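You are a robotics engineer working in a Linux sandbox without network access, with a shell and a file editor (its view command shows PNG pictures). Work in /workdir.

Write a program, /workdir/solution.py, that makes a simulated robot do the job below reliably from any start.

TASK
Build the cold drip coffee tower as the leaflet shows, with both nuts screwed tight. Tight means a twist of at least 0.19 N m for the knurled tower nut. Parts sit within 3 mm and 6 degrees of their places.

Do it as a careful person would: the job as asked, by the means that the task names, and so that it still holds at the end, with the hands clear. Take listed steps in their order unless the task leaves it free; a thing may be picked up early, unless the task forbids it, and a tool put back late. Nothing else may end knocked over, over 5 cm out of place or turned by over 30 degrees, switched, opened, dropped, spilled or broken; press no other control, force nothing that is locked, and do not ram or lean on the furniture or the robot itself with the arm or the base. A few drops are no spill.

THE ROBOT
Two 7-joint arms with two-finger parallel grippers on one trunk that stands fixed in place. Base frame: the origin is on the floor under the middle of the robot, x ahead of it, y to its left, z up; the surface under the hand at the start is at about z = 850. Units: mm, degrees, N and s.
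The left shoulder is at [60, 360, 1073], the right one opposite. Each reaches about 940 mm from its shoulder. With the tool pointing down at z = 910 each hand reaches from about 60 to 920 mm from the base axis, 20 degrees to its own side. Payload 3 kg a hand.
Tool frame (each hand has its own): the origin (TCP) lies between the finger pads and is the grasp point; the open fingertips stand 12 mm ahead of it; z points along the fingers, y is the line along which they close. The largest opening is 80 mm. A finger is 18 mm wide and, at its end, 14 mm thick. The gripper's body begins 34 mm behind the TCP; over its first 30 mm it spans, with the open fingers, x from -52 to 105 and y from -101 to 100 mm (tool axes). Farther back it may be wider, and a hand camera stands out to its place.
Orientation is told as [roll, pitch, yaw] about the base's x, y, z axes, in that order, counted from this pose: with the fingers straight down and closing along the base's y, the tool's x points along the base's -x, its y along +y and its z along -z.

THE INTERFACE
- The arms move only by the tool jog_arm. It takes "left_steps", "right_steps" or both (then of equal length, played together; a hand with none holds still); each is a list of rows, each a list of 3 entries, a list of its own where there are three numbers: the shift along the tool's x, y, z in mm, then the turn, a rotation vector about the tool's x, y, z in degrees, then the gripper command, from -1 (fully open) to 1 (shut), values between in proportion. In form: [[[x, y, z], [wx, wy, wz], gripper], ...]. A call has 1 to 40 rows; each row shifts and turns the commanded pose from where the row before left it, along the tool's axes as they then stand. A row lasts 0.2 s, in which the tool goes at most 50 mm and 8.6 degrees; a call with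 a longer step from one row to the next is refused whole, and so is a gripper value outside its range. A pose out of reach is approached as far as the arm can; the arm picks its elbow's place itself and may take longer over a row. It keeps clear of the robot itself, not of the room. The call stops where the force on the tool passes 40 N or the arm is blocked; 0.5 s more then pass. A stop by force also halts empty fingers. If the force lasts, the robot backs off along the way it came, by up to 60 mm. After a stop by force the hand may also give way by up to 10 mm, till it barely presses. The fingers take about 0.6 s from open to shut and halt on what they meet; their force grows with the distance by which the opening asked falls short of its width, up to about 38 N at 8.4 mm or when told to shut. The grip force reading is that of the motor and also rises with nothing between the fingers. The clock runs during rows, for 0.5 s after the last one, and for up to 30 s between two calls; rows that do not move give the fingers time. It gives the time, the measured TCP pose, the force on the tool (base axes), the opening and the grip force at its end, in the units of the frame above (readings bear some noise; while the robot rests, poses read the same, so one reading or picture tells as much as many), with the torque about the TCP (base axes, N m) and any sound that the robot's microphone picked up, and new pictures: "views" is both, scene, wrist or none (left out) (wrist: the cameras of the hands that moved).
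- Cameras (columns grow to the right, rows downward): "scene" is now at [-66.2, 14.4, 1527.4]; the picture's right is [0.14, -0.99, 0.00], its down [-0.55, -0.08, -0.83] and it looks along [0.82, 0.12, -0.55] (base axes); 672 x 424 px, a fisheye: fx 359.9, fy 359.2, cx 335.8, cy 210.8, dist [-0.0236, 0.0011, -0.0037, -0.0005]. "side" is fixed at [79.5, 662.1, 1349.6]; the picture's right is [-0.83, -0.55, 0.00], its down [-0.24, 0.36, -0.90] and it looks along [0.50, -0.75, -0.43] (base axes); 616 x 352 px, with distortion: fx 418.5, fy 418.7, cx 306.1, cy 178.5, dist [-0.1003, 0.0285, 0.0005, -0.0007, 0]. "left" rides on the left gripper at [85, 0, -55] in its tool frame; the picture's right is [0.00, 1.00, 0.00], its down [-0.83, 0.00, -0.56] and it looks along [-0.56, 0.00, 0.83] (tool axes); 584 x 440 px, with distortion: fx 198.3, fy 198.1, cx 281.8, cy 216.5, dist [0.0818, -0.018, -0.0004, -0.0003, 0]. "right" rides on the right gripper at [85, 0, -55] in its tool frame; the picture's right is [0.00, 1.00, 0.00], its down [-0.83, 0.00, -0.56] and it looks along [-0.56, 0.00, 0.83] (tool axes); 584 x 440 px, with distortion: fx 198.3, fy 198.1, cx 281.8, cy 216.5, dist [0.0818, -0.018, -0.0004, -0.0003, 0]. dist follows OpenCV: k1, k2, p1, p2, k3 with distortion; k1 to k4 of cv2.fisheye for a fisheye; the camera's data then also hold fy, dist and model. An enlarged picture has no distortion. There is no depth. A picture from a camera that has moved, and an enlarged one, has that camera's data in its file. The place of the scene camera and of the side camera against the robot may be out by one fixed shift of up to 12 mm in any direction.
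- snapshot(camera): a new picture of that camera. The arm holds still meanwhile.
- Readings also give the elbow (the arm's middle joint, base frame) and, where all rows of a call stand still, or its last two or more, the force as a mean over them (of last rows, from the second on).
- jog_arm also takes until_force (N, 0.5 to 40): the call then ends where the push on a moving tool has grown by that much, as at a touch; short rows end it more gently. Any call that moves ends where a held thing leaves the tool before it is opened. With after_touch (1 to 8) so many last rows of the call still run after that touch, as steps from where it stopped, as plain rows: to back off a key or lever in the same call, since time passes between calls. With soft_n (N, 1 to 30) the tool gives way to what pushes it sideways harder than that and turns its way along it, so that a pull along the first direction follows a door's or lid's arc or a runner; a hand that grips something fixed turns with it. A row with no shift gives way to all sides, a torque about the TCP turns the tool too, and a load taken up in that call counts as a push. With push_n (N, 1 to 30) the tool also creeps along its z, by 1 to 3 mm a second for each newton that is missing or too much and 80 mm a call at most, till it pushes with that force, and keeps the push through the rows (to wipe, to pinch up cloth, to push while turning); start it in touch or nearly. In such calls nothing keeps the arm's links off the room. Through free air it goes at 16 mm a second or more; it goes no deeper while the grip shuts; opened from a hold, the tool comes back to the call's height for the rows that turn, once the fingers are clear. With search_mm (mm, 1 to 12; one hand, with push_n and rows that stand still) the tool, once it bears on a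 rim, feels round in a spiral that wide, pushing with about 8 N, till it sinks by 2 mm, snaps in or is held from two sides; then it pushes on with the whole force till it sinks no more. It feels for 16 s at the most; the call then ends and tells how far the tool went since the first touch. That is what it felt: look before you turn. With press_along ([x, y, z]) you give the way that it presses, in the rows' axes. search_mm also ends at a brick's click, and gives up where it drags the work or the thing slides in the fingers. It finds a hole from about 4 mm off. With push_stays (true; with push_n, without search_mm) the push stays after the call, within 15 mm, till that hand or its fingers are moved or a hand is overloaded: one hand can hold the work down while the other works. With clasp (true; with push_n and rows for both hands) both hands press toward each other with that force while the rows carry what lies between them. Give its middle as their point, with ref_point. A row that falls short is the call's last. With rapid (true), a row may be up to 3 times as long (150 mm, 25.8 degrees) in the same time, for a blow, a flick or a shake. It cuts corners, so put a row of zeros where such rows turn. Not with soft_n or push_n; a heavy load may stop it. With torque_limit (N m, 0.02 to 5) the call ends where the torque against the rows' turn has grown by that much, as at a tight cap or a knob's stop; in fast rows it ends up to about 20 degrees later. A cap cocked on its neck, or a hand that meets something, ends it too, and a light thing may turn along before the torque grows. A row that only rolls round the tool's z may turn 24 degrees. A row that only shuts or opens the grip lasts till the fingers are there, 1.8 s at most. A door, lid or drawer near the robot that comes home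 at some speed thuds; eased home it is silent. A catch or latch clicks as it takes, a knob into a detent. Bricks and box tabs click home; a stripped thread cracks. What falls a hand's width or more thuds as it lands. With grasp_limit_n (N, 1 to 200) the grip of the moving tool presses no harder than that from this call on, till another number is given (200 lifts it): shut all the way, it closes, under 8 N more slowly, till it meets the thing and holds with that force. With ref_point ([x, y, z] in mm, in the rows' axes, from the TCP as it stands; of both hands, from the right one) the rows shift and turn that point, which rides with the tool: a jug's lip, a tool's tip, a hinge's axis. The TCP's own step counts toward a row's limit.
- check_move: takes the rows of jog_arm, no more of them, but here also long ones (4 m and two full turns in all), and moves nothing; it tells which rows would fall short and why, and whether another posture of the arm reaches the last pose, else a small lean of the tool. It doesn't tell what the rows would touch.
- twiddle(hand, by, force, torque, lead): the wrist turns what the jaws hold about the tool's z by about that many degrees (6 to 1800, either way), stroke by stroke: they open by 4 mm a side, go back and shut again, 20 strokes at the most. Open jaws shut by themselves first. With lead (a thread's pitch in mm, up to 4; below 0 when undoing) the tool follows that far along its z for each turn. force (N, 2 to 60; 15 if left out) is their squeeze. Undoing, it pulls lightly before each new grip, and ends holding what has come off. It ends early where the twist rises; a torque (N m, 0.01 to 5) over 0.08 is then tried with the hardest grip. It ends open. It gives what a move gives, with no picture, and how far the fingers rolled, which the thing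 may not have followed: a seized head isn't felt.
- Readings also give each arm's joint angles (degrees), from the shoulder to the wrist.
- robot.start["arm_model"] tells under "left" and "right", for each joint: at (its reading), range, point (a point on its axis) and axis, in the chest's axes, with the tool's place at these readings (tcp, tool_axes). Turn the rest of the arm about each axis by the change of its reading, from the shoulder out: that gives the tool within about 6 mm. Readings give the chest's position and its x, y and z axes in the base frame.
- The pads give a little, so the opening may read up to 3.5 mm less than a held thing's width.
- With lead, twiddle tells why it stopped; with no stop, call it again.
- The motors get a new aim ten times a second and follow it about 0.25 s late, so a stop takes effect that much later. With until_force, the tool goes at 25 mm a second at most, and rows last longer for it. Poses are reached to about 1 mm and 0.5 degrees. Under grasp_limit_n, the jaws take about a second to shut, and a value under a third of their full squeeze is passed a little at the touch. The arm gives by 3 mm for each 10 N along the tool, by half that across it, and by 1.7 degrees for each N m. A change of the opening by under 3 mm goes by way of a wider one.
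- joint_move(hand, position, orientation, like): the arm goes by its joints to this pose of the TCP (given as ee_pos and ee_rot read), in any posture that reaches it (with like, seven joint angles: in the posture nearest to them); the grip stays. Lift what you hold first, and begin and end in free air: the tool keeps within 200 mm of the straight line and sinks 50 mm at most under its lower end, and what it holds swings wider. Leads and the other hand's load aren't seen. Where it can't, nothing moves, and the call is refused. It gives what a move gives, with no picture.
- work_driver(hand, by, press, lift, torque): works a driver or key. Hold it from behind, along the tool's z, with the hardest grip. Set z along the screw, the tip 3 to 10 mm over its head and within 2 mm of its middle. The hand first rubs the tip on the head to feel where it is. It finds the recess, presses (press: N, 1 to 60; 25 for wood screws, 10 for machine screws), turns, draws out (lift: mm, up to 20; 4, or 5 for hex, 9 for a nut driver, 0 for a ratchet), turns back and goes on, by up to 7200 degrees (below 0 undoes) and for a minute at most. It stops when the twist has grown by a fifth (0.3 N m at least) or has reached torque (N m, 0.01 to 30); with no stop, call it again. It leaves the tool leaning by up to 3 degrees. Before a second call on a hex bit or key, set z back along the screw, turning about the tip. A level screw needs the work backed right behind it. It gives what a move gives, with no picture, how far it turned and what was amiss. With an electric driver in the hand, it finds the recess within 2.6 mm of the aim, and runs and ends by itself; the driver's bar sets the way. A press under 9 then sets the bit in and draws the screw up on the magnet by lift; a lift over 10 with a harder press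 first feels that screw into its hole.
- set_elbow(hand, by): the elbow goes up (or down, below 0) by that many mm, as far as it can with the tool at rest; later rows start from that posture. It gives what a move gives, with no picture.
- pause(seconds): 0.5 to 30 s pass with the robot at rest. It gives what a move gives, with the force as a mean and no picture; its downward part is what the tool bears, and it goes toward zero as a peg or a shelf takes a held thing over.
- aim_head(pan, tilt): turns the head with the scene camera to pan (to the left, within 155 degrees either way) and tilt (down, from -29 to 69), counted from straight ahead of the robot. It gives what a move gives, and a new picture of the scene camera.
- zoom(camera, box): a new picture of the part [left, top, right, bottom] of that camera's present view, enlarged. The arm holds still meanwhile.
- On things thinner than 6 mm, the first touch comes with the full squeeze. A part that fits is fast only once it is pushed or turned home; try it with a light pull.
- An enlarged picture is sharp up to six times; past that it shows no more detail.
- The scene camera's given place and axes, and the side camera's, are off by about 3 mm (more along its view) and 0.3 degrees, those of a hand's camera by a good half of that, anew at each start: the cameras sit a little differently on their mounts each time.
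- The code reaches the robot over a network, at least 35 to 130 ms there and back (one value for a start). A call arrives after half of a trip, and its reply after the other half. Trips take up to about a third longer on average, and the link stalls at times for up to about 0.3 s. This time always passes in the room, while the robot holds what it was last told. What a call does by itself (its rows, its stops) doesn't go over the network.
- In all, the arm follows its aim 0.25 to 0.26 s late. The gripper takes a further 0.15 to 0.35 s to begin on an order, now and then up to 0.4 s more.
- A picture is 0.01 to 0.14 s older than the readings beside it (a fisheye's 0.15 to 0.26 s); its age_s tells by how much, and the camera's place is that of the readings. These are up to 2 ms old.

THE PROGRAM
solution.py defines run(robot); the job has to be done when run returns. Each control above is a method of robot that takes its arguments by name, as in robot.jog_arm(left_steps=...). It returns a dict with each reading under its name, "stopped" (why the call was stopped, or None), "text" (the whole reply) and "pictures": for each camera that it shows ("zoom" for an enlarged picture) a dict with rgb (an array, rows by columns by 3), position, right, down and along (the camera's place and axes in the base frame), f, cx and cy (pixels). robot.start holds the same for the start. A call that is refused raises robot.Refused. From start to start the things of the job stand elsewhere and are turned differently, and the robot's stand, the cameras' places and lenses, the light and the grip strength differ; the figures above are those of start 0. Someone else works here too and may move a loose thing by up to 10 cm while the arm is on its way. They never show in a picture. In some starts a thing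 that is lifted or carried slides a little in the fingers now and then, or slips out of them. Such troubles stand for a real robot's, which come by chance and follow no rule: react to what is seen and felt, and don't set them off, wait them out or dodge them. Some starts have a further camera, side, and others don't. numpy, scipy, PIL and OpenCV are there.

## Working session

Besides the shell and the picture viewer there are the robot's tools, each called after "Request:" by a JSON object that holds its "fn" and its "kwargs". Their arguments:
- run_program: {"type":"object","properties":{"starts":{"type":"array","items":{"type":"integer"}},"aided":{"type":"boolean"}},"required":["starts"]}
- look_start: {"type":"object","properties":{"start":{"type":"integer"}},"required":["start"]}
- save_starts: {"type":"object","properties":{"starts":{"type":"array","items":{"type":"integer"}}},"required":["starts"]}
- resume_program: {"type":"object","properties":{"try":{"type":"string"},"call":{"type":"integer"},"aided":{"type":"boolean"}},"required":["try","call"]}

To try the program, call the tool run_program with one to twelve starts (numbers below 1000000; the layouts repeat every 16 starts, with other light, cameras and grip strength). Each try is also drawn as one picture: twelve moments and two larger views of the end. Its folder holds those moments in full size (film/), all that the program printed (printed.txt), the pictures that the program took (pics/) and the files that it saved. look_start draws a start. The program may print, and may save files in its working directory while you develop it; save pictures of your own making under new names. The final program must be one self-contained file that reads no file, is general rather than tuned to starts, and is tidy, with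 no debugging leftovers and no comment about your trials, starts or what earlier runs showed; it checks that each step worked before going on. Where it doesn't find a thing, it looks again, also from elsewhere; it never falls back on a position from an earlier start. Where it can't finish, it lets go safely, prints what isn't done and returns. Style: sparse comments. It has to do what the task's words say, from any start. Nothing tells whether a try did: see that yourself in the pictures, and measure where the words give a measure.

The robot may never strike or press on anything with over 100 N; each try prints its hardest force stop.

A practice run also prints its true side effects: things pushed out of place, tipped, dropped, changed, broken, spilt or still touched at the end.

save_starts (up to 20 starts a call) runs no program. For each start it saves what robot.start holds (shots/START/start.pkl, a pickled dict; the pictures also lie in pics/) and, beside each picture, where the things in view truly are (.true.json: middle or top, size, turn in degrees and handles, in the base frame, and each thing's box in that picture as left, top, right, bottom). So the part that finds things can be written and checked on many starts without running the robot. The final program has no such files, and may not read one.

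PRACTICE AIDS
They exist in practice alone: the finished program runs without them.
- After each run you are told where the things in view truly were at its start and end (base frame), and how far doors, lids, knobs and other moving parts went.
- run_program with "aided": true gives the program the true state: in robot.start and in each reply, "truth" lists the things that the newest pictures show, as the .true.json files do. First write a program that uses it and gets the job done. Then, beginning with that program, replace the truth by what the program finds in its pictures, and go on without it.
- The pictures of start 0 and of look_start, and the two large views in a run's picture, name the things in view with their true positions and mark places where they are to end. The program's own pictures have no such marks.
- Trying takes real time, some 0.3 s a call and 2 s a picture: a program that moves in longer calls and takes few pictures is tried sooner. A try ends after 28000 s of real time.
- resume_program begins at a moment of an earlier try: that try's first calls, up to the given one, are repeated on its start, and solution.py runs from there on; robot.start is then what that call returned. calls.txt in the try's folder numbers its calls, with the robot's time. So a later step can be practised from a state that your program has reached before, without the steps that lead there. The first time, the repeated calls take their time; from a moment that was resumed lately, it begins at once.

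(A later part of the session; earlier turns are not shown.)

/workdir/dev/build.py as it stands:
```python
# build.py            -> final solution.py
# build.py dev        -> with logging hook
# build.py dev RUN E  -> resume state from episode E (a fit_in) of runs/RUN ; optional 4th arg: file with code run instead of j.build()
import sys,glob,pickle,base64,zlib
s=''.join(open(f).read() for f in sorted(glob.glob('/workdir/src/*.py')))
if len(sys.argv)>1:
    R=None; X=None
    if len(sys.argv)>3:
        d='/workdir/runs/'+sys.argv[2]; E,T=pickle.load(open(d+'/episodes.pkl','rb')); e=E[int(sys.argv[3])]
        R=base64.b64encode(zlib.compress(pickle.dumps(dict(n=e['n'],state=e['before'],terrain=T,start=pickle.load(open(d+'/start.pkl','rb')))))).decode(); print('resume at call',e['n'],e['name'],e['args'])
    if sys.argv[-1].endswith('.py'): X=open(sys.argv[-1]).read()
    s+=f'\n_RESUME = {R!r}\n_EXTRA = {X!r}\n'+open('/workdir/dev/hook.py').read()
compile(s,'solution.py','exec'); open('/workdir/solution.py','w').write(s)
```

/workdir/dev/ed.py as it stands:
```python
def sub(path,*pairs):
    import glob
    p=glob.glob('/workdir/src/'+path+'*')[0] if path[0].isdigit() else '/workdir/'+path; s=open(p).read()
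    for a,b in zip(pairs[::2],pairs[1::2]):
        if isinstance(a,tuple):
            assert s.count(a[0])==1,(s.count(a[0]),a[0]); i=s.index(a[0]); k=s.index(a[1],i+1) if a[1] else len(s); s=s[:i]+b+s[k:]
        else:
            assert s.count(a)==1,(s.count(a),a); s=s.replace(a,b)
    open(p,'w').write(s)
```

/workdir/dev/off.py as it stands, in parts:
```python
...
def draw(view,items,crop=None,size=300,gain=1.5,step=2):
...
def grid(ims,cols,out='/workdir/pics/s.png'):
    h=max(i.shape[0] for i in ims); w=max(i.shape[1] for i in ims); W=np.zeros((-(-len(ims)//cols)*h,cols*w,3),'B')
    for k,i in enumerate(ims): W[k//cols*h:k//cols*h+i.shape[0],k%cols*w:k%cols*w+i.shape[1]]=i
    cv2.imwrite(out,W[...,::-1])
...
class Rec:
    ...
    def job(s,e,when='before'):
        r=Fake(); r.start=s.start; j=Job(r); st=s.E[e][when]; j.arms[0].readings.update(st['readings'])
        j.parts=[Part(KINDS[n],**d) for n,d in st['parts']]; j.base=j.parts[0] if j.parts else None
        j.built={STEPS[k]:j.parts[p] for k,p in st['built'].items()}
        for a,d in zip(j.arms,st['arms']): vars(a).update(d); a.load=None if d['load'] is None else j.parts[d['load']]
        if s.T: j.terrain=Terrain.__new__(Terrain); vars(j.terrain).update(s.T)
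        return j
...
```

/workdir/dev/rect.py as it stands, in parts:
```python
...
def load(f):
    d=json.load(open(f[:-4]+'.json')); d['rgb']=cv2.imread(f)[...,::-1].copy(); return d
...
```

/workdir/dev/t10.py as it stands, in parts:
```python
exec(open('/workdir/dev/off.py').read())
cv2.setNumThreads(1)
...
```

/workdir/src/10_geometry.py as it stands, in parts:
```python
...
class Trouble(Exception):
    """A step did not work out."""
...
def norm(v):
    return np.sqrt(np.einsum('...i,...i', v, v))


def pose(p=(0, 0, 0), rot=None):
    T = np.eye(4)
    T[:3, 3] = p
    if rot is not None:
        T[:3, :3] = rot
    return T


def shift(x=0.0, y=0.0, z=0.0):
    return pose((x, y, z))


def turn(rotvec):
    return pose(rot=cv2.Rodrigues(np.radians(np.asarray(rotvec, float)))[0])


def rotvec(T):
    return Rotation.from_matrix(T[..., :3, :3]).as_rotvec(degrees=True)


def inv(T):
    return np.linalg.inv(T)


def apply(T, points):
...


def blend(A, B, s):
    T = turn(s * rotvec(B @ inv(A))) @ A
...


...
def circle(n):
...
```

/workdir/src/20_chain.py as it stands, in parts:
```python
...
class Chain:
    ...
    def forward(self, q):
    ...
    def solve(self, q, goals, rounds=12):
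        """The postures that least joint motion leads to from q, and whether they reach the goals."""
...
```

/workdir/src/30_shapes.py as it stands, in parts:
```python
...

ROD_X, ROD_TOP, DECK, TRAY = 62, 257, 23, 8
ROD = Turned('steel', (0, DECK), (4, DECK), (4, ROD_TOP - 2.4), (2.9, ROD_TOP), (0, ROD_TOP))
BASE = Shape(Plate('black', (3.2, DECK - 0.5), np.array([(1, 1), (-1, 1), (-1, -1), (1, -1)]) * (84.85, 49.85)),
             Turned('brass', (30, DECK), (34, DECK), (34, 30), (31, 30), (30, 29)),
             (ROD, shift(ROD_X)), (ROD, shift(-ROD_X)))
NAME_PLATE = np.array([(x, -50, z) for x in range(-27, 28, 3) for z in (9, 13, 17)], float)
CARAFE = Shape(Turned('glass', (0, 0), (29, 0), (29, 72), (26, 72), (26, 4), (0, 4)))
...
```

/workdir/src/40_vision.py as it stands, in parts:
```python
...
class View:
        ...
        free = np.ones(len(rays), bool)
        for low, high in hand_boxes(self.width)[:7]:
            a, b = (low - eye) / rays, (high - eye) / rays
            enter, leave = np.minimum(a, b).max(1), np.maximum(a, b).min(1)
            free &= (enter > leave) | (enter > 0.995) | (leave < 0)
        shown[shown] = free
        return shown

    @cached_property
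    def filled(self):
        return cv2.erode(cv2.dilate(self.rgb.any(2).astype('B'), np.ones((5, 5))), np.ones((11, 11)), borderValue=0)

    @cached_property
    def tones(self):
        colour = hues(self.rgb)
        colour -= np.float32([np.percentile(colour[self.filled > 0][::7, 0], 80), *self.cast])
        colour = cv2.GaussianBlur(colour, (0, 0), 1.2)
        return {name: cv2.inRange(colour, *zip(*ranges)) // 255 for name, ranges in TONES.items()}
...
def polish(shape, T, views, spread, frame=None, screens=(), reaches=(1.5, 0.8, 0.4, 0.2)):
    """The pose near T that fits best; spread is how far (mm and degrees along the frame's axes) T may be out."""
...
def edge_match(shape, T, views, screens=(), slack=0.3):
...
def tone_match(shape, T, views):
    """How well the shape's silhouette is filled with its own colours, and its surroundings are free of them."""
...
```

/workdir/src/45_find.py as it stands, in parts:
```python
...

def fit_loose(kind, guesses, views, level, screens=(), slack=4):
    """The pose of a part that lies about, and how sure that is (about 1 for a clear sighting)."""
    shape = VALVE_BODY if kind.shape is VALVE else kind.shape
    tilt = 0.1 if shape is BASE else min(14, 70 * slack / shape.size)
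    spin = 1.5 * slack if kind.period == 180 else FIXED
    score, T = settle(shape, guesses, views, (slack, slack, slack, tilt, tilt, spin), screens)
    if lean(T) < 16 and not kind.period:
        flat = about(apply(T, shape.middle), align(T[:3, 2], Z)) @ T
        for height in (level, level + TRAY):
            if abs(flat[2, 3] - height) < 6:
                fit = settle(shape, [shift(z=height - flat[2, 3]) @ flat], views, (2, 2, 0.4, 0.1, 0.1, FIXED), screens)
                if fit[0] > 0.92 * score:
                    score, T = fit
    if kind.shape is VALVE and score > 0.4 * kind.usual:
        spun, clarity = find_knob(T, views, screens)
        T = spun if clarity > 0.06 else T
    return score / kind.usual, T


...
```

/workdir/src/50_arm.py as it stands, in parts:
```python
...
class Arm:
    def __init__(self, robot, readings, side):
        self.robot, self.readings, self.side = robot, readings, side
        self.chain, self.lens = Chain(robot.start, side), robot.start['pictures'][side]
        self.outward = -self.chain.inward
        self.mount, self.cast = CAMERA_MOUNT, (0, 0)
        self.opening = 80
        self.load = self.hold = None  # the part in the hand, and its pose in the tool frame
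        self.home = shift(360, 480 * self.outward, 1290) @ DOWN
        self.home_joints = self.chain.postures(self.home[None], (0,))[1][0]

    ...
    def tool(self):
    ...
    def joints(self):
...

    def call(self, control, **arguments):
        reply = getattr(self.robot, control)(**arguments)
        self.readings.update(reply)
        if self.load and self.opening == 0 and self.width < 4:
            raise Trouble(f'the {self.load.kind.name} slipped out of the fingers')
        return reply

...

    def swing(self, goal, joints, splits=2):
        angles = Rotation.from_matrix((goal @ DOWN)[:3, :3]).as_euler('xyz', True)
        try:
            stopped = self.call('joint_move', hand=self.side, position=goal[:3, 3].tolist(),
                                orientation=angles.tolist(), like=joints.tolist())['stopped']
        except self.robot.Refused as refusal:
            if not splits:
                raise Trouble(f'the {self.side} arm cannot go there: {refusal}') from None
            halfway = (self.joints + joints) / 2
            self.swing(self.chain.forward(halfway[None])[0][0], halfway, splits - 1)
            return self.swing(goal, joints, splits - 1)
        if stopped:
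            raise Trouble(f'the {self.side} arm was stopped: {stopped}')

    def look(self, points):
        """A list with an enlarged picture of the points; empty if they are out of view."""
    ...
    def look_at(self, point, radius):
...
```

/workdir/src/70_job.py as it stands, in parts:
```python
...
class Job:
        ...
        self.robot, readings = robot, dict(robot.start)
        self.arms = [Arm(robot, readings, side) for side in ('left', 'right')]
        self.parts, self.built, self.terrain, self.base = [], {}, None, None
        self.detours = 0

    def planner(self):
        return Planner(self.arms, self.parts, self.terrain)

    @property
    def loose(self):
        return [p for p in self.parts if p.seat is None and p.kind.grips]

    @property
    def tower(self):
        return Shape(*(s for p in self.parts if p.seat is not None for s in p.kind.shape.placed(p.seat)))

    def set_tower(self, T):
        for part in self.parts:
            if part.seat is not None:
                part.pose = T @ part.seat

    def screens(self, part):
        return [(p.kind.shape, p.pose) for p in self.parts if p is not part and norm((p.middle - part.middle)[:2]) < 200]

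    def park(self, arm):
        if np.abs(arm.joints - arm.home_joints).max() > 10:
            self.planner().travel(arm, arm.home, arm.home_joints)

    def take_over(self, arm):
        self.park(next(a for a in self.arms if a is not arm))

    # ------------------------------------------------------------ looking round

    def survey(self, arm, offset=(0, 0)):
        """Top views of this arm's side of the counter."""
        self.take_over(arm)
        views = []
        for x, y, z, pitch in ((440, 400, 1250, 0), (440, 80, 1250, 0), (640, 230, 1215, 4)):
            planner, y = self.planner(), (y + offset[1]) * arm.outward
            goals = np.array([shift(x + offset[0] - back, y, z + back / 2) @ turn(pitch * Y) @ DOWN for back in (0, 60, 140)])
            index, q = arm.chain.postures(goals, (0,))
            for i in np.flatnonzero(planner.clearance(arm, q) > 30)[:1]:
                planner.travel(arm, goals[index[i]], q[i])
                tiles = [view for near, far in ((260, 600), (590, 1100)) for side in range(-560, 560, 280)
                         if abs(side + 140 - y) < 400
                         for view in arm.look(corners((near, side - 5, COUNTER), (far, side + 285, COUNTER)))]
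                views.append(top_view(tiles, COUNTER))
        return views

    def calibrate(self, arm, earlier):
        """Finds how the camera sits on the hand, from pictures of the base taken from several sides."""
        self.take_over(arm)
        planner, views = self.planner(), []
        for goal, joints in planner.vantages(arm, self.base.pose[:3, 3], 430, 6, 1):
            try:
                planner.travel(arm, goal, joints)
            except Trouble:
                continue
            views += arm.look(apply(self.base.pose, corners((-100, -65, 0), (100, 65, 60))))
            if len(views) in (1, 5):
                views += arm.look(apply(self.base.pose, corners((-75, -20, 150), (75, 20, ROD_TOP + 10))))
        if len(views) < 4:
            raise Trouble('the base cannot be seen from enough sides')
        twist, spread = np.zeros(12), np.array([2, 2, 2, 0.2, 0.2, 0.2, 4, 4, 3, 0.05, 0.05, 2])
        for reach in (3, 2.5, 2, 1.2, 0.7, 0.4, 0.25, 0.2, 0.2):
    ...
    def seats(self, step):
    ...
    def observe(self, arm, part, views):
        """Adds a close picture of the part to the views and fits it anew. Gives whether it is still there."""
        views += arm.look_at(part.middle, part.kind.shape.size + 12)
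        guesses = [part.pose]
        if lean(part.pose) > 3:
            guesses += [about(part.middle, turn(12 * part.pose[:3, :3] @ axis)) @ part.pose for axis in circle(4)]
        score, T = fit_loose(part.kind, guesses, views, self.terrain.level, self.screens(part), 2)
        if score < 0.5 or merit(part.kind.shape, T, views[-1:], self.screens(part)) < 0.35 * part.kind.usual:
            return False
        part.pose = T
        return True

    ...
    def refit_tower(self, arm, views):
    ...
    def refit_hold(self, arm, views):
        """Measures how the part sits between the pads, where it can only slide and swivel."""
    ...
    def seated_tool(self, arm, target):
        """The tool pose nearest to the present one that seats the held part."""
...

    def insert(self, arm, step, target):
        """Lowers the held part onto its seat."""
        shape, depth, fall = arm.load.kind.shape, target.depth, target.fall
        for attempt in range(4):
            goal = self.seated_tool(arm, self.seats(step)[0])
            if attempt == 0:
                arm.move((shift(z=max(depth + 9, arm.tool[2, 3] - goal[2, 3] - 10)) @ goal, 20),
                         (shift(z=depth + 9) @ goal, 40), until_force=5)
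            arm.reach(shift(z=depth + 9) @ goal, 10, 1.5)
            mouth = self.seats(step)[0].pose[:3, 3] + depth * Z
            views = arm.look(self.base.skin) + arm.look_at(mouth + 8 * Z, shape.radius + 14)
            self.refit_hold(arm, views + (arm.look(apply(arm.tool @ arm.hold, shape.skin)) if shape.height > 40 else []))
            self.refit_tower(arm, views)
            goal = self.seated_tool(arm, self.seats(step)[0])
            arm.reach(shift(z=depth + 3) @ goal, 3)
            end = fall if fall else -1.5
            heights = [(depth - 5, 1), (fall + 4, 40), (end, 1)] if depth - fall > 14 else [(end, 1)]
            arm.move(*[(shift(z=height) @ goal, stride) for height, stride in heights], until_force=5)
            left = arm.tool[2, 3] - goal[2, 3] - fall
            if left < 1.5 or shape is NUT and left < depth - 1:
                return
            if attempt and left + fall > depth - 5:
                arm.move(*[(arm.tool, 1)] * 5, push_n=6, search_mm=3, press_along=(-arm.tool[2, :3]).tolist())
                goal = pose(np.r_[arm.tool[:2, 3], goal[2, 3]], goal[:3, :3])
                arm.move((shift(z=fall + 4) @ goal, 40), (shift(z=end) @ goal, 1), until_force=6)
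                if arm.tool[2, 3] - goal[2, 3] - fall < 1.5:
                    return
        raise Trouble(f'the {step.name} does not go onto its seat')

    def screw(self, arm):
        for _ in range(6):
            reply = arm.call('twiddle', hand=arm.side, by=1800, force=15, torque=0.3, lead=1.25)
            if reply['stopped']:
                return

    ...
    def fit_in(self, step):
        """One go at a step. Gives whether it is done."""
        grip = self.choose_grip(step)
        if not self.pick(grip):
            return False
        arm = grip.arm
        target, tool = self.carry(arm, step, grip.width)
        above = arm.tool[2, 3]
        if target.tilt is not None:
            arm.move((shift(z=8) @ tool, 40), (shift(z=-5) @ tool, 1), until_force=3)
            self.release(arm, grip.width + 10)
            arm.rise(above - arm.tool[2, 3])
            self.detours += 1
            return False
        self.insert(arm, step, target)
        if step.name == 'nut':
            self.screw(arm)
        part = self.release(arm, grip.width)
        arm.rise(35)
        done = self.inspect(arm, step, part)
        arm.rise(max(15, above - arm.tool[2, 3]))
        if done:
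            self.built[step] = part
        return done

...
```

```bash
cd /workdir
python3 - <<'E'
exec(open('/workdir/dev/ed.py').read())
sub('30',"62, 257, 23, 8","62, 258, 24, 8","(3.2, DECK - 0.5)","(4.2, DECK - 0.5)","(34, 30), (31, 30), (30, 29)","(34, 31), (31, 31), (30, 30)","for z in (9, 13, 17)","for z in (10, 14, 18)")
sub('50',"        self.opening = 80\n","        self.opening, self.aim = 80, self.tool\n",
("    def call(self","    def swing"),'''    @property
    def support(self):
        """The upward force on the tool."""
        return self.readings[self.side + '_ft_force'][2]

    def call(self, control, aim=None, **arguments):
        reply = getattr(self.robot, control)(**arguments)
        self.readings.update(reply)
        self.aim = self.tool if aim is None or reply['stopped'] or norm((aim - self.tool)[:3, 3]) > 4 else aim
        if self.load and self.opening == 0 and self.width < 4:
            raise Trouble(f'the {self.load.kind.name} slipped out of the fingers')
        return reply

    def move(self, *legs, **options):
        """Goes straight to each (pose, mm per row) in turn. Gives the reason if it was stopped."""
        poses = [self.aim]
        for goal, stride in legs:
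            start = poses[-1]
            count = 1 + int(max(norm(goal[:3, 3] - start[:3, 3]) / stride, norm(rotvec(inv(start) @ goal)) / 6))
            poses += [blend(start, goal, (i + 1) / count) for i in range(count)]
        steps = [inv(a) @ b for a, b in itertools.pairwise(poses)]
        rows = [[step[:3, 3].round(4).tolist(), rotvec(step).round(4).tolist(), 1 - self.opening / 40] for step in steps]
        for i in range(0, len(rows), 40):
            reply = self.call('jog_arm', poses[:i + 41][-1], **{self.side + '_steps': rows[i:i + 40]}, **options)
            if reply['stopped']:
                break
        return reply['stopped']

    def reach(self, goal):
        """A short move that ends more exactly than rows do."""
        now = self.joints[None]
        self.swing(goal, self.chain.solve(now, self.chain.forward(now)[0] @ inv(self.tool) @ goal)[0][0], 0)

    def lower(self, goal, heights, free):
        """Steps down to these heights over the goal. Gives whether nothing came in the way."""
        for height in heights:
            self.reach(shift(z=height) @ goal)
            if self.support - free + 3 * (self.tool[2, 3] - goal[2, 3] - height) > 5 and self.support - free > 1.5:
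                return False
        return True

    def rise(self, height):
        self.move((shift(z=min(height, 12)) @ self.aim, 6), (shift(z=height) @ self.aim, 22))

    def grip(self, opening):
        self.opening = float(np.clip(opening, 0, 80))
        self.move((self.aim, 1))

''',
"self.call('joint_move', hand","self.call('joint_move', goal, hand")
sub('70',("    def insert(self","    def screw"),'''    def line_up(self, arm, step):
        """Measures the held part against the tower from just above. Gives the tool's pose with the part seated."""
        shape = arm.load.kind.shape
        for _ in range(3):
            hover = shift(z=step.depth + 9) @ self.seated_tool(arm, self.seats(step)[0])
            if arm.tool[2, 3] > hover[2, 3] + 12:
                arm.reach(shift(z=arm.tool[2, 3] - hover[2, 3]) @ hover)
                if arm.move((hover, 40), until_force=5):
                    raise Trouble(f'something is in the way of the {step.name}')
            else:
                arm.reach(hover)
            mouth = self.seats(step)[0].pose[:3, 3] + step.depth * Z
            views = arm.look(self.base.skin) + arm.look_at(mouth + 8 * Z, shape.radius + 14)
            self.refit_hold(arm, views + (arm.look(apply(arm.tool @ arm.hold, shape.skin)) if shape.height > 40 else []))
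            self.refit_tower(arm, views)
            goal = self.seated_tool(arm, self.seats(step)[0])
            if norm((goal - hover)[:2, 3]) < 2.5:
                break
        return goal

    def insert(self, arm, step, fall):
        """Lowers the held part onto its seat, trying a little to each side if it meets the rim."""
        depth = step.depth
        for attempt in range(5):
            centre = self.line_up(arm, step)
            arm.call('pause', arm.aim, seconds=0.5)
            free = arm.support
            for offset in 0.45 * (attempt + 1) * circle(12)[attempt % 2::2] if attempt else [np.zeros(3)]:
                goal = pose(offset) @ centre
                if entered := arm.lower(goal, np.array([2, -0.5, -2, -4]) + depth, free):
                    break
            if entered and step.name == 'column':
                arm.move((shift(z=fall + 4) @ goal, 40), (shift(z=fall) @ goal, 1), until_force=6)
            elif entered:
                arm.lower(goal, [*np.arange(depth - 9, fall + 3, -6), fall + 2, fall], free + 2)
            left = arm.tool[2, 3] - goal[2, 3]
            if left < fall + 2.5 or step.name == 'nut' and left < depth - 1:
                return
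            arm.rise(max(1, depth + 6 - left))
        raise Trouble(f'the {step.name} does not go onto its seat')

''',
"self.insert(arm, step, target)","self.insert(arm, step, target.fall)",
"self.screens(part), 2)","self.screens(part), 2,\n                             0.7 if self.terrain.is_even(part) else 0.92)")
sub('45',"screens=(), slack=4):","screens=(), slack=4, doubt=0.92):","fit[0] > 0.92 * score","fit[0] > doubt * score",
"    @cached_property\n    def relief","""    def is_even(self, part):
        return np.ptp(self.heights[norm((self.ground - part.middle)[..., :2]) < part.kind.shape.radius + 5]) == 0

    @cached_property
    def relief""")
E
python3 dev/build.py dev 012_start0 48
```

```text
resume at call 216 fit_in [('step', 4, 'dark shelf')]
```

Request:
{"fn": "resume_program", "kwargs": {"try": "012_start0", "call": 216, "aided": true}}

```text
start 0: the program ran to its end; ended at 906 s after 292 calls; force stops 0; side effects: none; picture: runs/016_start0/film.png
truly, at the start (base frame, mm): tower base middle [513.0, -92.0, 979.0], turned 20.0 degrees; glass carafe middle [765.0, -240.0, 886.0], turned 10.0 degrees; carafe funnel middle [687.0, -112.0, 858.0], turned -34.0 degrees; brass column middle [695.0, 240.0, 908.0], turned -90.0 degrees; brass column middle [695.0, 190.0, 908.0], turned -90.0 degrees; brass column middle [695.0, 140.0, 908.0], turned -90.0 degrees; brass column middle [695.0, 90.0, 908.0], turned -90.0 degrees; dark shelf middle [615.0, 165.0, 873.0], turned -90.0 degrees; pale shelf middle [525.0, 165.0, 873.0], turned -90.0 degrees; grounds glass middle [574.0, -308.0, 894.0], turned -14.0 degrees; filter disc middle [682.0, -437.0, 874.0], turned -88.0 degrees; drip spreader middle [820.0, -105.0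, 858.0], turned -83.0 degrees; drip valve middle [485.0, -253.0, 882.0], turned -180.0 degrees; tank bung middle [465.0, 235.0, 864.0], turned 109.0 degrees; water tank middle [610.0, -224.0, 904.0], turned -45.0 degrees; tank lid middle [566.0, -413.0, 870.0], turned -123.0 degrees
truly, at the end (base frame, mm): tower base middle [513.0, -90.0, 979.0], turned 18.0 degrees; glass carafe middle [513.0, -89.0, 910.0], turned 12.0 degrees; carafe funnel middle [513.0, -88.0, 947.0], turned 105.0 degrees; brass column middle [572.0, -71.0, 1034.0], turned -119.0 degrees; brass column middle [455.0, -109.0, 1034.0], turned -136.0 degrees; brass column middle [454.0, -109.0, 924.0], turned -71.0 degrees; brass column middle [572.0, -70.0, 924.0], turned -42.0 degrees; dark shelf middle [513.0, -89.0, 979.0], turned -162.0 degrees; pale shelf middle [513.0, -89.0, 1089.0], turned -162.0 degrees; grounds glass middle [513.0, -90.0, 1010.0], turned 19.0 degrees; filter disc middle [512.0, -90.0, 1012.0], turned -54.0 degrees; drip spreader middle [513.0, -89.0, 1047.0], turned -125.0 degrees; drip valve middle [485.0, -253.0, 882.0], turned -180.0 degrees; tank bung middle [465.0, 235.0, 864.0], turned 109.0 degrees; water tank middle [610.0, -224.0, 904.0], turned -45.0 degrees; tank lid middle [566.0, -413.0, 870.0], turned -123.0 degrees
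EXC Trouble('the nut could not be built in')
built 12 calls 508 t 906 pics 81 cpu 20 real 846 mem ['171', '145']
```

```bash
cd /workdir; W=135 dev/lg 016 | grep -v -E "refit_tower|choose" | head -75; dev/lg 016 229 262 | grep joint | cut -d' ' -f2,8-17 | tr '\n' ';'
```

```text
 216 0.0 > fit_in E0 ('step' 4 'dark shelf')
 219 371.1 < observe True d[0.91 0.84 -0.71] r[0.34 -0.34 0.07] [615.3 165.2 868.1] lean 0.2 yaw 89.9 TE [-0.3 -0.2 -0.1] tilt 0 yaw -9
 221 374.3 < observe True d[0.01 -0.21 0.34] r[-0.07 0.22 -0.05] [615.3 165. 868.5] lean 0.3 yaw 89.9 TE [-0.3 0. -0.5] tilt 0 yaw -90.
 227 384.7 < refit_hold d[0.58 -0.21 -0.38] r[0.11 -0.14 -0.22] TE [0.1 0.1 -1.2] tilt 1 yaw -160.0
 232 387.3 < refit_hold d[0.03 -0.11 -0.03] r[0.08 -0.19 -0.01] TE [-0.3 0.8 -1.2] tilt 1 yaw -161.0
 264 414.8 < inspect True [0.3 0. 123.7] lean 0.0 yaw 0.0 TE [-0.7 -0.1 -0.8] tilt 0 yaw -160.0
 265 417.4 > fit_in E13 ('step' 5 'grounds glass')
 268 422.9 < observe True d[0.79 -0.22 -0.09] r[0.02 -0.05 -0.] [574.3 -308.4 858.8] lean 0.0 yaw -0.0 TE [-0.3 0.4 -0.8] tilt 0 yaw -1
 270 426.1 < observe True d[0.2 0.18 -0.31] r[0.01 0.03 0.] [574.5 -308.3 858.5] lean 0.0 yaw -0.0 TE [-0.5 0.3 -0.5] tilt 0 yaw -14.0
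 275 434.6 < refit_hold d[-0.36 0.35 -0.33] r[-0.41 -0.57 -0.] TE [-0.7 -0. -0.5] tilt 0 yaw 21.0
 281 442.2 < refit_hold d[-0.02 0.1 -0.05] r[-0.14 -0.04 -0.] TE [0.1 -0. -0.5] tilt 1 yaw 21.0
 292 451.9 < inspect True [0.1 0.2 124.4] lean 0.0 yaw 0.0 TE [-0.4 -0.6 -0.5] tilt 0 yaw 21.0
 293 454.8 > fit_in E26 ('step' 6 'filter')
 295 456.7 < observe True d[0.83 -0.39 0.84] r[0.07 0.09 -0.] [682.3 -437.1 851.7] lean 0.1 yaw 0.0 TE [-0.3 0.1 -2.2] tilt 0 yaw -88.0
 297 459.9 < observe True d[-0.02 0.01 -0.76] r[-0. -0.1 0.] [682.3 -437.1 851.] lean 0.1 yaw 0.0 TE [-0.3 0.1 -1.5] tilt 0 yaw -88.0
 303 469.8 < refit_hold d[-0.84 -0.04 0.68] r[-0.07 0.06 0.] TE [-0.4 -0.1 0.2] tilt 1 yaw -53.0
 309 474.9 < refit_hold d[-0.29 0.04 0.44] r[-0.09 0.36 0.] TE [-0.4 -1.2 0.3] tilt 0 yaw -53.0
 325 488.9 < inspect True [-0.7 0. 138.2] lean 0.0 yaw -0.0 TE [-0.2 -0.6 -1.1] tilt 0 yaw -53.0
 326 491.3 > fit_in E39 ('step' 7 'spreader')
 329 495.6 < observe True d[0.85 0.45 -0.49] r[0. -0.02 -0.01] [819. -104.4 851.7] lean 0.0 yaw -0.0 TE [1. -0.6 -1.7] tilt 0 yaw -83.0
 331 498.8 < observe True d[1.33 0.27 -1.21] r[-0.04 -0.13 -0.02] [820.4 -104.2 850.5] lean 0.1 yaw -0.0 TE [-0.3 -0.8 -0.5] tilt 0 yaw
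 337 510.2 < refit_hold d[-0.57 0.04 -0.29] r[0.12 0.33 -0.01] TE [-1. -0.2 -0.6] tilt 0 yaw -123.0
 342 515.4 < refit_hold d[0.01 -0.07 0.06] r[0.19 -0.04 -0.01] TE [-1.4 -0.3 -0.7] tilt 0 yaw -123.0
 353 525.0 < inspect True [-1.3 0.5 190.2] lean 0.0 yaw -0.0 TE [0.2 0. -1.4] tilt 0 yaw -123.0
 354 527.2 > fit_in E52 ('step' 8 'column')
 357 533.7 < observe True d[0.56 0.47 -0.55] r[-0.02 -0.02 -0.] [694.9 240.1 859.5] lean 0.0 yaw 0.0 TE [0.1 -0.1 -1.5] tilt 0 yaw -90.
 359 536.9 < observe True d[0.02 0.04 -0.05] r[0.03 0.02 -0.] [694.9 240.2 859.5] lean 0.0 yaw 0.0 TE [0.1 -0.2 -1.5] tilt 0 yaw -90.0
 365 546.2 < refit_hold d[-0.43 -0.26 -0.1] r[0.12 -0.12 0.] TE [0.3 0.1 -1.8] tilt 0 yaw -116.0
 371 548.9 < refit_hold d[0.1 0.02 -0.11] r[-0.03 -0. 0.] TE [0.6 -0.6 -1.8] tilt 0 yaw -116.0
 381 563.9 < inspect True [61.9 -1.2 134.4] lean 0.1 yaw 0.0 TE [0.2 1. 0.3] tilt 0 yaw -120.0
 382 566.7 > fit_in E65 ('step' 9 'column')
 384 568.8 < observe True d[1.41 0.05 -0.42] r[0.01 -0.02 0.] [695.7 189.7 859.6] lean 0.0 yaw -0.0 TE [-0.7 0.3 -1.6] tilt 0 yaw -90.0
 386 572.0 < observe True d[-0.38 -0.22 -0.47] r[-0.01 0.01 0.] [695.3 189.5 859.2] lean 0.0 yaw -0.0 TE [-0.3 0.5 -1.2] tilt 0 yaw -90
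 392 582.4 < refit_hold d[0.08 -0.14 0.09] r[0.05 -0.01 -0.] TE [0.4 -0.1 -1.6] tilt 0 yaw -133.0
 398 585.8 < refit_hold d[0.39 0.11 -0.3] r[-0.09 0. -0.] TE [-0.1 0.1 -1.3] tilt 1 yaw -133.0
 408 600.1 < inspect True [-62. -0.2 134.1] lean 0.0 yaw -0.0 TE [-0.3 0.5 -1.5] tilt 0 yaw -137.0
 409 602.7 > fit_in E78 ('step' 10 'pale shelf')
 412 606.3 < observe True d[1.18 0.6 -0.74] r[-0.37 -1.57 -0.16] [525.1 165. 868.8] lean 0.1 yaw 89.9 TE [-0.1 -0. -0.8] tilt 0 yaw -90
 414 609.5 < observe True d[-0.11 -0.18 -0.05] r[-0.03 -0.08 -0.04] [525. 164.9 868.8] lean 0.2 yaw 89.9 TE [0. 0.1 -0.8] tilt 0 yaw -9
 420 619.5 < refit_hold d[-0.25 0. -0.25] r[0.29 0.32 0.53] TE [0.2 -0.3 -1.1] tilt 0 yaw -163.0
 425 622.1 < refit_hold d[0.08 0.03 -0.02] r[0.44 0.24 -0.03] TE [0.2 0.3 -1.1] tilt 0 yaw -162.0
 438 633.4 < inspect True [-0.3 -0. 233.9] lean 0.1 yaw 0.0 TE [0. 0.4 -0.9] tilt 0 yaw -162.0
 439 635.3 > fit_in E91 ('step' 11 'nut')
 442 639.7 < observe True d[1.34 0.43 -0.32] r[-0.01 -0.01 0.07] [609.1 357.7 852.] lean 0.0 yaw 0.1 
 444 644.0 < observe True d[-0.09 0.02 -0.49] r[-0.01 -0. 0.1] [609. 357.8 851.5] lean 0.0 yaw 0.2 
 450 654.0 < refit_hold d[0.34 -0.09 0.09] r[0.18 -0.15 -0.] 
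 455 656.7 < refit_hold d[-0.44 -0.02 0.23] r[0.09 -0.32 0.] 
 462 725.8 TEXT [('stopped' None) ('t' 725.8) ('fingers rolled' 970.0) ('strokes' 6)] t: 725.8 | left_ee_pos: [572.3 -70.4 1118.0] | le
 463 789.9 TEXT [('stopped' None) ('t' 789.9) ('fingers rolled' 920.0) ('strokes' 6)] t: 789.9 | left_ee_pos: [572.2 -71.0 1114.9] | le
 464 835.3 TEXT [('stopped' 'the twist at the wrist rose to the torque asked for') ('t' 835.3) ('fingers rolled' 277.0) ('strokes' 5)] 
 468 838.7 < inspect True [62.8 -0.8 244.3] lean 0.0 yaw 0.0 
 469 840.6 > fit_in E105 ('step' 12 'nut')
 472 845.6 < observe True d[1.23 4.26 7.53] r[-0.04 0. -0.21] [550.7 35.9 858.5] lean 0.0 yaw -0.2 
 473 847.3 > fit_in E109 ('step' 12 'nut')
 475 848.6 < observe True d[-0.12 0.17 -0.04] r[0.01 0.01 -0.06] [550.6 36.1 858.4] lean 0.0 yaw -0.3 
 477 851.9 < observe True d[-0.51 -0.49 1.93] r[-28.32 1.72 -0.13] [550.1 35.6 860.4] lean 28.4 yaw -0.8 
 478 853.4 > fit_in E114 ('step' 12 'nut')
 482 860.7 < observe True d[0.58 -2.07 -0.22] r[28.3 -1.7 0.26] [550.7 33.5 860.2] lean 0.0 yaw -0.1 
 483 862.4 > fit_in E118 ('step' 12 'nut')
 487 869.9 < observe True d[-1.08 3.27 2.74] r[-17.11 -1.86 0.36] [549.6 36.8 862.9] lean 17.2 yaw 0.5 
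 488 871.0 > fit_in E122 ('step' 12 'nut')
 490 873.5 < observe True d[-0.93 2.31 4.95] r[-32.7 -0.95 -0.79] [548.7 39.1 867.9] lean 49.9 yaw 0.9 
 491 874.7 > fit_in E126 ('step' 12 'nut')
 493 876.9 < observe True d[1.21 2.35 -0.01] r[-5.38 -0.47 0.12] [549.9 41.4 867.8] lean 55.3 yaw 1.3 
 495 880.2 < observe True d[0.47 -7.03 -4.61] r[-16.83 0.09 -1.3] [550.3 34.4 863.2] lean 72.1 yaw 0.7 
 496 881.8 > fit_in E131 ('step' 12 'nut')
 498 887.4 < observe False d[0. 0. 0.] r[-0. 0. -0.] [550.3 34.4 863.2] lean 72.1 yaw 0.7 
 505 899.3 < search_near True
 505 899.3 > fit_in E136 ('step' 12 'nut')
 507 904.9 < observe True d[-0.43 -4.74 4.78] r[-46.44 7.22 0.36] [549.6 27.3 855.6] lean 47.0 yaw -2.5 
229 [513.5 -91.8 1147.7] [0.3 0.5 -11.1] F [0.3 -0.8 -1.3];234 [513.3 -91.8 1120.3] [0.1 0.4 -10.9] F [0.2 0.5 0.1];235 [513.4 -91.6 1117.5] [0.1 0.4 -10.9] F [0.2 -0.7 -0.4];236 [513.5 -91.8 1116.4] [0.1 0.4 -10.9] F [0.7 0.6 -0.7];237 [513.3 -91.8 1114.3] [0.1 0.4 -10.9] F [-0.3 -0.5 0.7];238 [513.3 -91.8 1109.7] [0.1 0.4 -10.9] F [-0.2 0.2 -0.1];239 [513.6 -91.8 1103.3] [0.1 0.4 -10.9] F [0.7 0.0 -0.4];240 [513.4 -91.5 1097.9] [0.1 0.4 -10.7] F [0.4 -1.7 -0.9];241 [513.5 -91.7 1091.8] [0.1 0.4 -10.7] F [-0.1 -2.0 -0.2];242 [513.5 -91.6 1085.5] [0.1 0.5 -10.8] F [0.4 -0.1 0.3];243 [513.2 -91.8 1079.5] [0.1 0.4 -10.9] F [0.3 -0.6 -1.0];244 [513.3 -91.8 1073.0] [0.1 0.4 -10.8] F [1.0 -0.3 0.7];245 [513.3 -91.8 1067.3] [0.1 0.4 -10.8] F [0.6 -1.0 -0.4];246 [513.3 -91.7 1062.3] [0.0 0.4 -10.7] F [0.3 -2.1 0.8];247 [513.7 -91.6 1055.4] [0.1 0.4 -10.8] F [0.3 -0.2 -0.4];248 [513.2 -91.6 1049.3] [0.0 0.4 -10.7] F [1.7 -1.9 -0.2];249 [513.2 -91.9 1043.4] [0.1 0.4 -10.8] F [1.3 -0.8 0.2];250 [513.4 -92.0 1038.0] [0.1 0.3 -10.9] F [0.8 -0.2 0.2];251 [513.2 -91.6 1031.9] [0.0 0.4 -10.7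] F [1.4 -2.4 -0.1];252 [513.4 -91.7 1025.2] [0.0 0.4 -10.8] F [0.8 -1.7 0.9];253 [513.2 -91.7 1019.1] [0.1 0.4 -10.9] F [0.5 -0.6 -1.5];254 [513.5 -91.5 1013.8] [0.0 0.4 -10.8] F [0.2 -3.4 0.5];255 [513.7 -91.9 1007.2] [0.1 0.4 -10.9] F [-0.8 -1.9 -0.3];256 [513.1 -91.9 1001.2] [0.1 0.4 -10.9] F [0.2 -1.1 -0.3];257 [513.3 -91.7 995.3] [0.1 0.4 -10.9] F [1.0 -0.5 0.5];258 [513.4 -91.7 989.6] [0.0 0.4 -10.8] F [0.0 -3.0 -0.1];259 [513.4 -91.9 986.1] [0.1 0.4 -10.8] F [0.9 -0.2 0.3];260 [513.5 -91.9 985.1] [0.2 0.3 -10.9] F [-0.2 0.2 0.6];
```

```bash
cd /workdir; dev/lg 016 456 468 | cut -c1-130; cat > dev/ep.py <<'E'
# ep.py RUN E1,E2,.. [size] [raw]: the views of these episodes with the fitted outlines
exec(open('/workdir/dev/off.py').read())
R=Rec(sys.argv[1] if '_' in sys.argv[1] else sys.argv[1]+'_*'); ims=[]; size=int(sys.argv[3]) if len(sys.argv)>3 else 300
for e in map(int,sys.argv[2].split(',')):
    j=R.job(e,'after'); E=R.E[e]; V=R.views(e); items=[]
    for a in E['args']:
        if isinstance(a,tuple) and a[0]=='part' and E['name']!='search_near': p=j.parts[a[1]]; items=[(p.kind.shape,p.pose)]
    if E['name']=='observe': V=V[-1:]
    if E['name']=='refit_tower': items=[(j.tower,j.base.pose)]
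    if E['name']=='search_near': items=[(p.kind.shape,p.pose) for p in j.parts]
    for v in V:
        if E['name']=='refit_hold': a=j.arms[E['args'][0]=='right']; items=[(a.load.kind.shape,v.tool@a.hold)]
        im=draw(v,[] if 'raw' in sys.argv else items,size=size,gain=1.3,step=1.5); cv2.putText(im,f'E{e} v{v.id}',(2,12),0,.4,(255,255,0)); ims.append(im)
grid(ims,min(len(ims),1500//size))
E
python3 dev/ep.py 016 94,95,108,112,113,117,121,135 360
```

```text
 456 658.3 . pause r 0 [360.2 -479.6 1290.3] [0.1 -0.1 0.1] F [-0.7 -0.4 0.6] T [-0.01 -0.02 0.0] w 61.5 
 457 659.2 . joint l 0 [571.6 -70.2 1129.3] [0.2 0.1 -162.7] F [-0.5 -0.3 -1.1] T [0.01 0.0 -0.01] w 24.7 
 458 660.0 . joint l 0 [571.5 -70.1 1127.0] [0.2 0.2 -162.7] F [-0.7 0.4 -0.4] T [-0.01 -0.04 0.0] w 24.7 
 459 661.0 . joint l 0 [571.5 -70.3 1126.2] [0.2 0.2 -162.7] F [0.9 0.2 -0.5] T [0.0 -0.02 -0.01] w 24.7 
 460 661.8 . joint l 0 [571.5 -70.4 1123.7] [0.2 0.2 -162.7] F [0.0 -0.4 -1.0] T [0.01 0.0 0.02] w 24.7 
 461 662.7 . joint l 0 [571.9 -70.8 1121.8] [0.4 0.3 -162.7] F [0.6 0.4 4.4] T [0.07 0.11 0.01] w 24.7 
 461 662.7 < insert 
 461 662.7 > screw E102 left
 462 725.8 . twidd l 0 {'by': 1800} [572.3 -70.4 1118.0] [0.8 0.7 127.2] F [0.1 0.2 0.2] T [0.01 0.02 -0.01] w 39.4 
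 462 725.8 TEXT [('stopped' None) ('t' 725.8) ('fingers rolled' 970.0) ('strokes' 6)] t: 725.8 | left_ee_pos: [572.3 -70.4 1118.0]
 463 789.9 . twidd l 0 {'by': 1800} [572.2 -71.0 1114.9] [0.9 0.3 107.2] F [0.1 -0.1 -0.7] T [-0.01 -0.02 0.0] w 40.1 
 463 789.9 TEXT [('stopped' None) ('t' 789.9) ('fingers rolled' 920.0) ('strokes' 6)] t: 789.9 | left_ee_pos: [572.2 -71.0 1114.9]
 464 835.3 . twidd l 0 {'by': 1800} [572.3 -70.8 1114.1] [0.1 -0.9 -173.4] F [-0.4 0.1 1.1] T [-0.02 0.0 0.04] w 39.5 the twist at
 464 835.3 TEXT [('stopped' 'the twist at the wrist rose to the torque asked for') ('t' 835.3) ('fingers rolled' 277.0) ('strokes'
 464 835.3 < screw 
 465 837.1 . jog_a l 1 [572.3 -70.8 1114.1] [0.1 -0.9 -173.4] F [-0.1 -0.1 -0.3] T [-0.03 0.0 -0.01] w 35.0 
 466 838.7 . jog_a l 5 [572.3 -70.2 1148.9] [0.2 -0.9 -173.4] F [-0.4 0.0 -1.8] T [0.01 -0.01 -0.02] w 35.0 
 466 838.7 > inspect E103 left ('step' 11 'nut') ('part' 6 'nut')
 468 838.7 < refit_tower d[0.58 -0.04 0.22] r[0.01 -0.07 0.41] [513.5 -89.8 850.8] lean 0.1 yaw 18.3
 468 838.7 < inspect True [62.8 -0.8 244.3] lean 0.0 yaw 0.0 
```

View /workdir/pics/s.png

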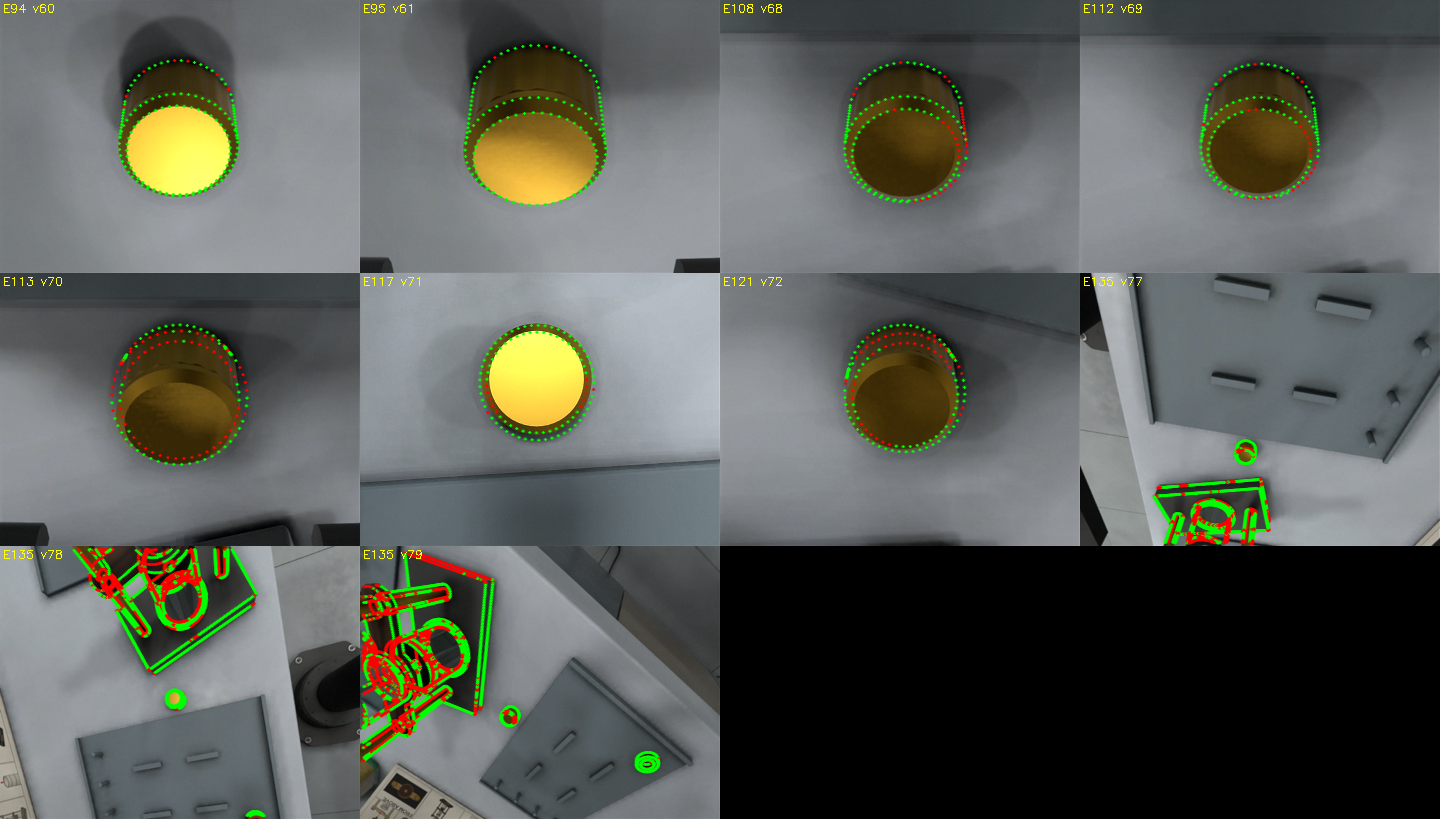

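```bash
cd /workdir; cat > dev/stats.py <<'E'
exec(open('/workdir/dev/off.py').read())
for r in sys.argv[1:]:
  R=Rec(r+'*'); o={'refit_tower':[],'refit_hold':[],'inspect':[]}
  for i,E in enumerate(R.E):
    if E['name'] not in o: continue
    j=R.job(i,'after'); V=R.views(i); a=j.arms[E['args'][0]=='right']
    if E['name']=='refit_tower':
        sc=[(a.load.kind.shape,a.tool@a.hold)] if a.load else []; t=j.tower
        bad=polish(t,shift(6,5)@j.base.pose,V,(1.5,1.5,.5,.08,.08,1),None,sc,(2,1.2,.7,.4,.2))
        o[E['name']].append(f"{100*edge_match(t,j.base.pose,V,sc):.0f}/{100*edge_match(t,bad,V,sc):.0f}"+('' if norm((bad-j.base.pose)[:3,3])>1.5 else '='))
    elif E['name']=='refit_hold':
        s=a.load.kind.shape; o[E['name']].append(f"{a.load.kind.name[:3]}{100*edge_match(s,a.tool@a.hold,V,slack=.15):.0f}/{100*edge_match(s,a.tool@shift(1.5,0,1.5)@a.hold,V,slack=.15):.0f}")
    else:
        p=j.parts[E['args'][2][1]]; s=p.kind.shape; sc=j.screens(p)
        o[E['name']].append(f"{p.kind.name[:3]}{100*edge_match(s,p.pose,V[-1:],sc):.0f}/{100*edge_match(s,shift(z=4)@p.pose,V[-1:],sc):.0f}t{100*tone_match(s,p.pose,V[-1:]):.0f}")
  for k,v in o.items(): print(k,*v)
E
python3 dev/stats.py 010 012 016; python3 dev/ep.py 016 $(grep "> inspect" runs/016*/log.txt | grep -o "E[0-9]*" | tr -d E | paste -sd,) 370
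```

```text
refit_tower 29/15 49/32 54/28
refit_hold car36/20 car32/18
inspect car43/29t65
refit_tower 57/42 50/37 37/25 19/18 31/29 45/43 3/2 11/5 8/5 41/37 54/29 53/53= 54/52= 53/30 54/29
refit_hold fun37/11 fun57/16 fun54/17 col70/62 col71/59 col79/67 col83/69 col82/71 dar55/8 dar55/9 dar52/8 dar50/8 dar51/7
inspect fun61/17t80 col70/64t77 col72/68t80
refit_tower 55/31 54/54= 33/17 57/37 53/28 53/28 50/28 49/24 43/26 53/24 48/22 38/19 57/57= 58/58= 48/48= 56/21 56/22 54/42= 52/31 50/33 34/21 52/43 51/49= 47/47=
refit_hold dar57/8 dar58/9 gro28/16 gro29/18 fil49/22 fil46/27 spr45/11 spr44/10 col67/49 col74/55 col78/53 col80/57 pal61/12 pal59/12 nut58/13 nut54/9
inspect dar58/16t71 gro37/25t39 fil54/25t17 spr49/16t60 col65/52t59 col66/52t57 pal61/19t74 nut67/24t90
```

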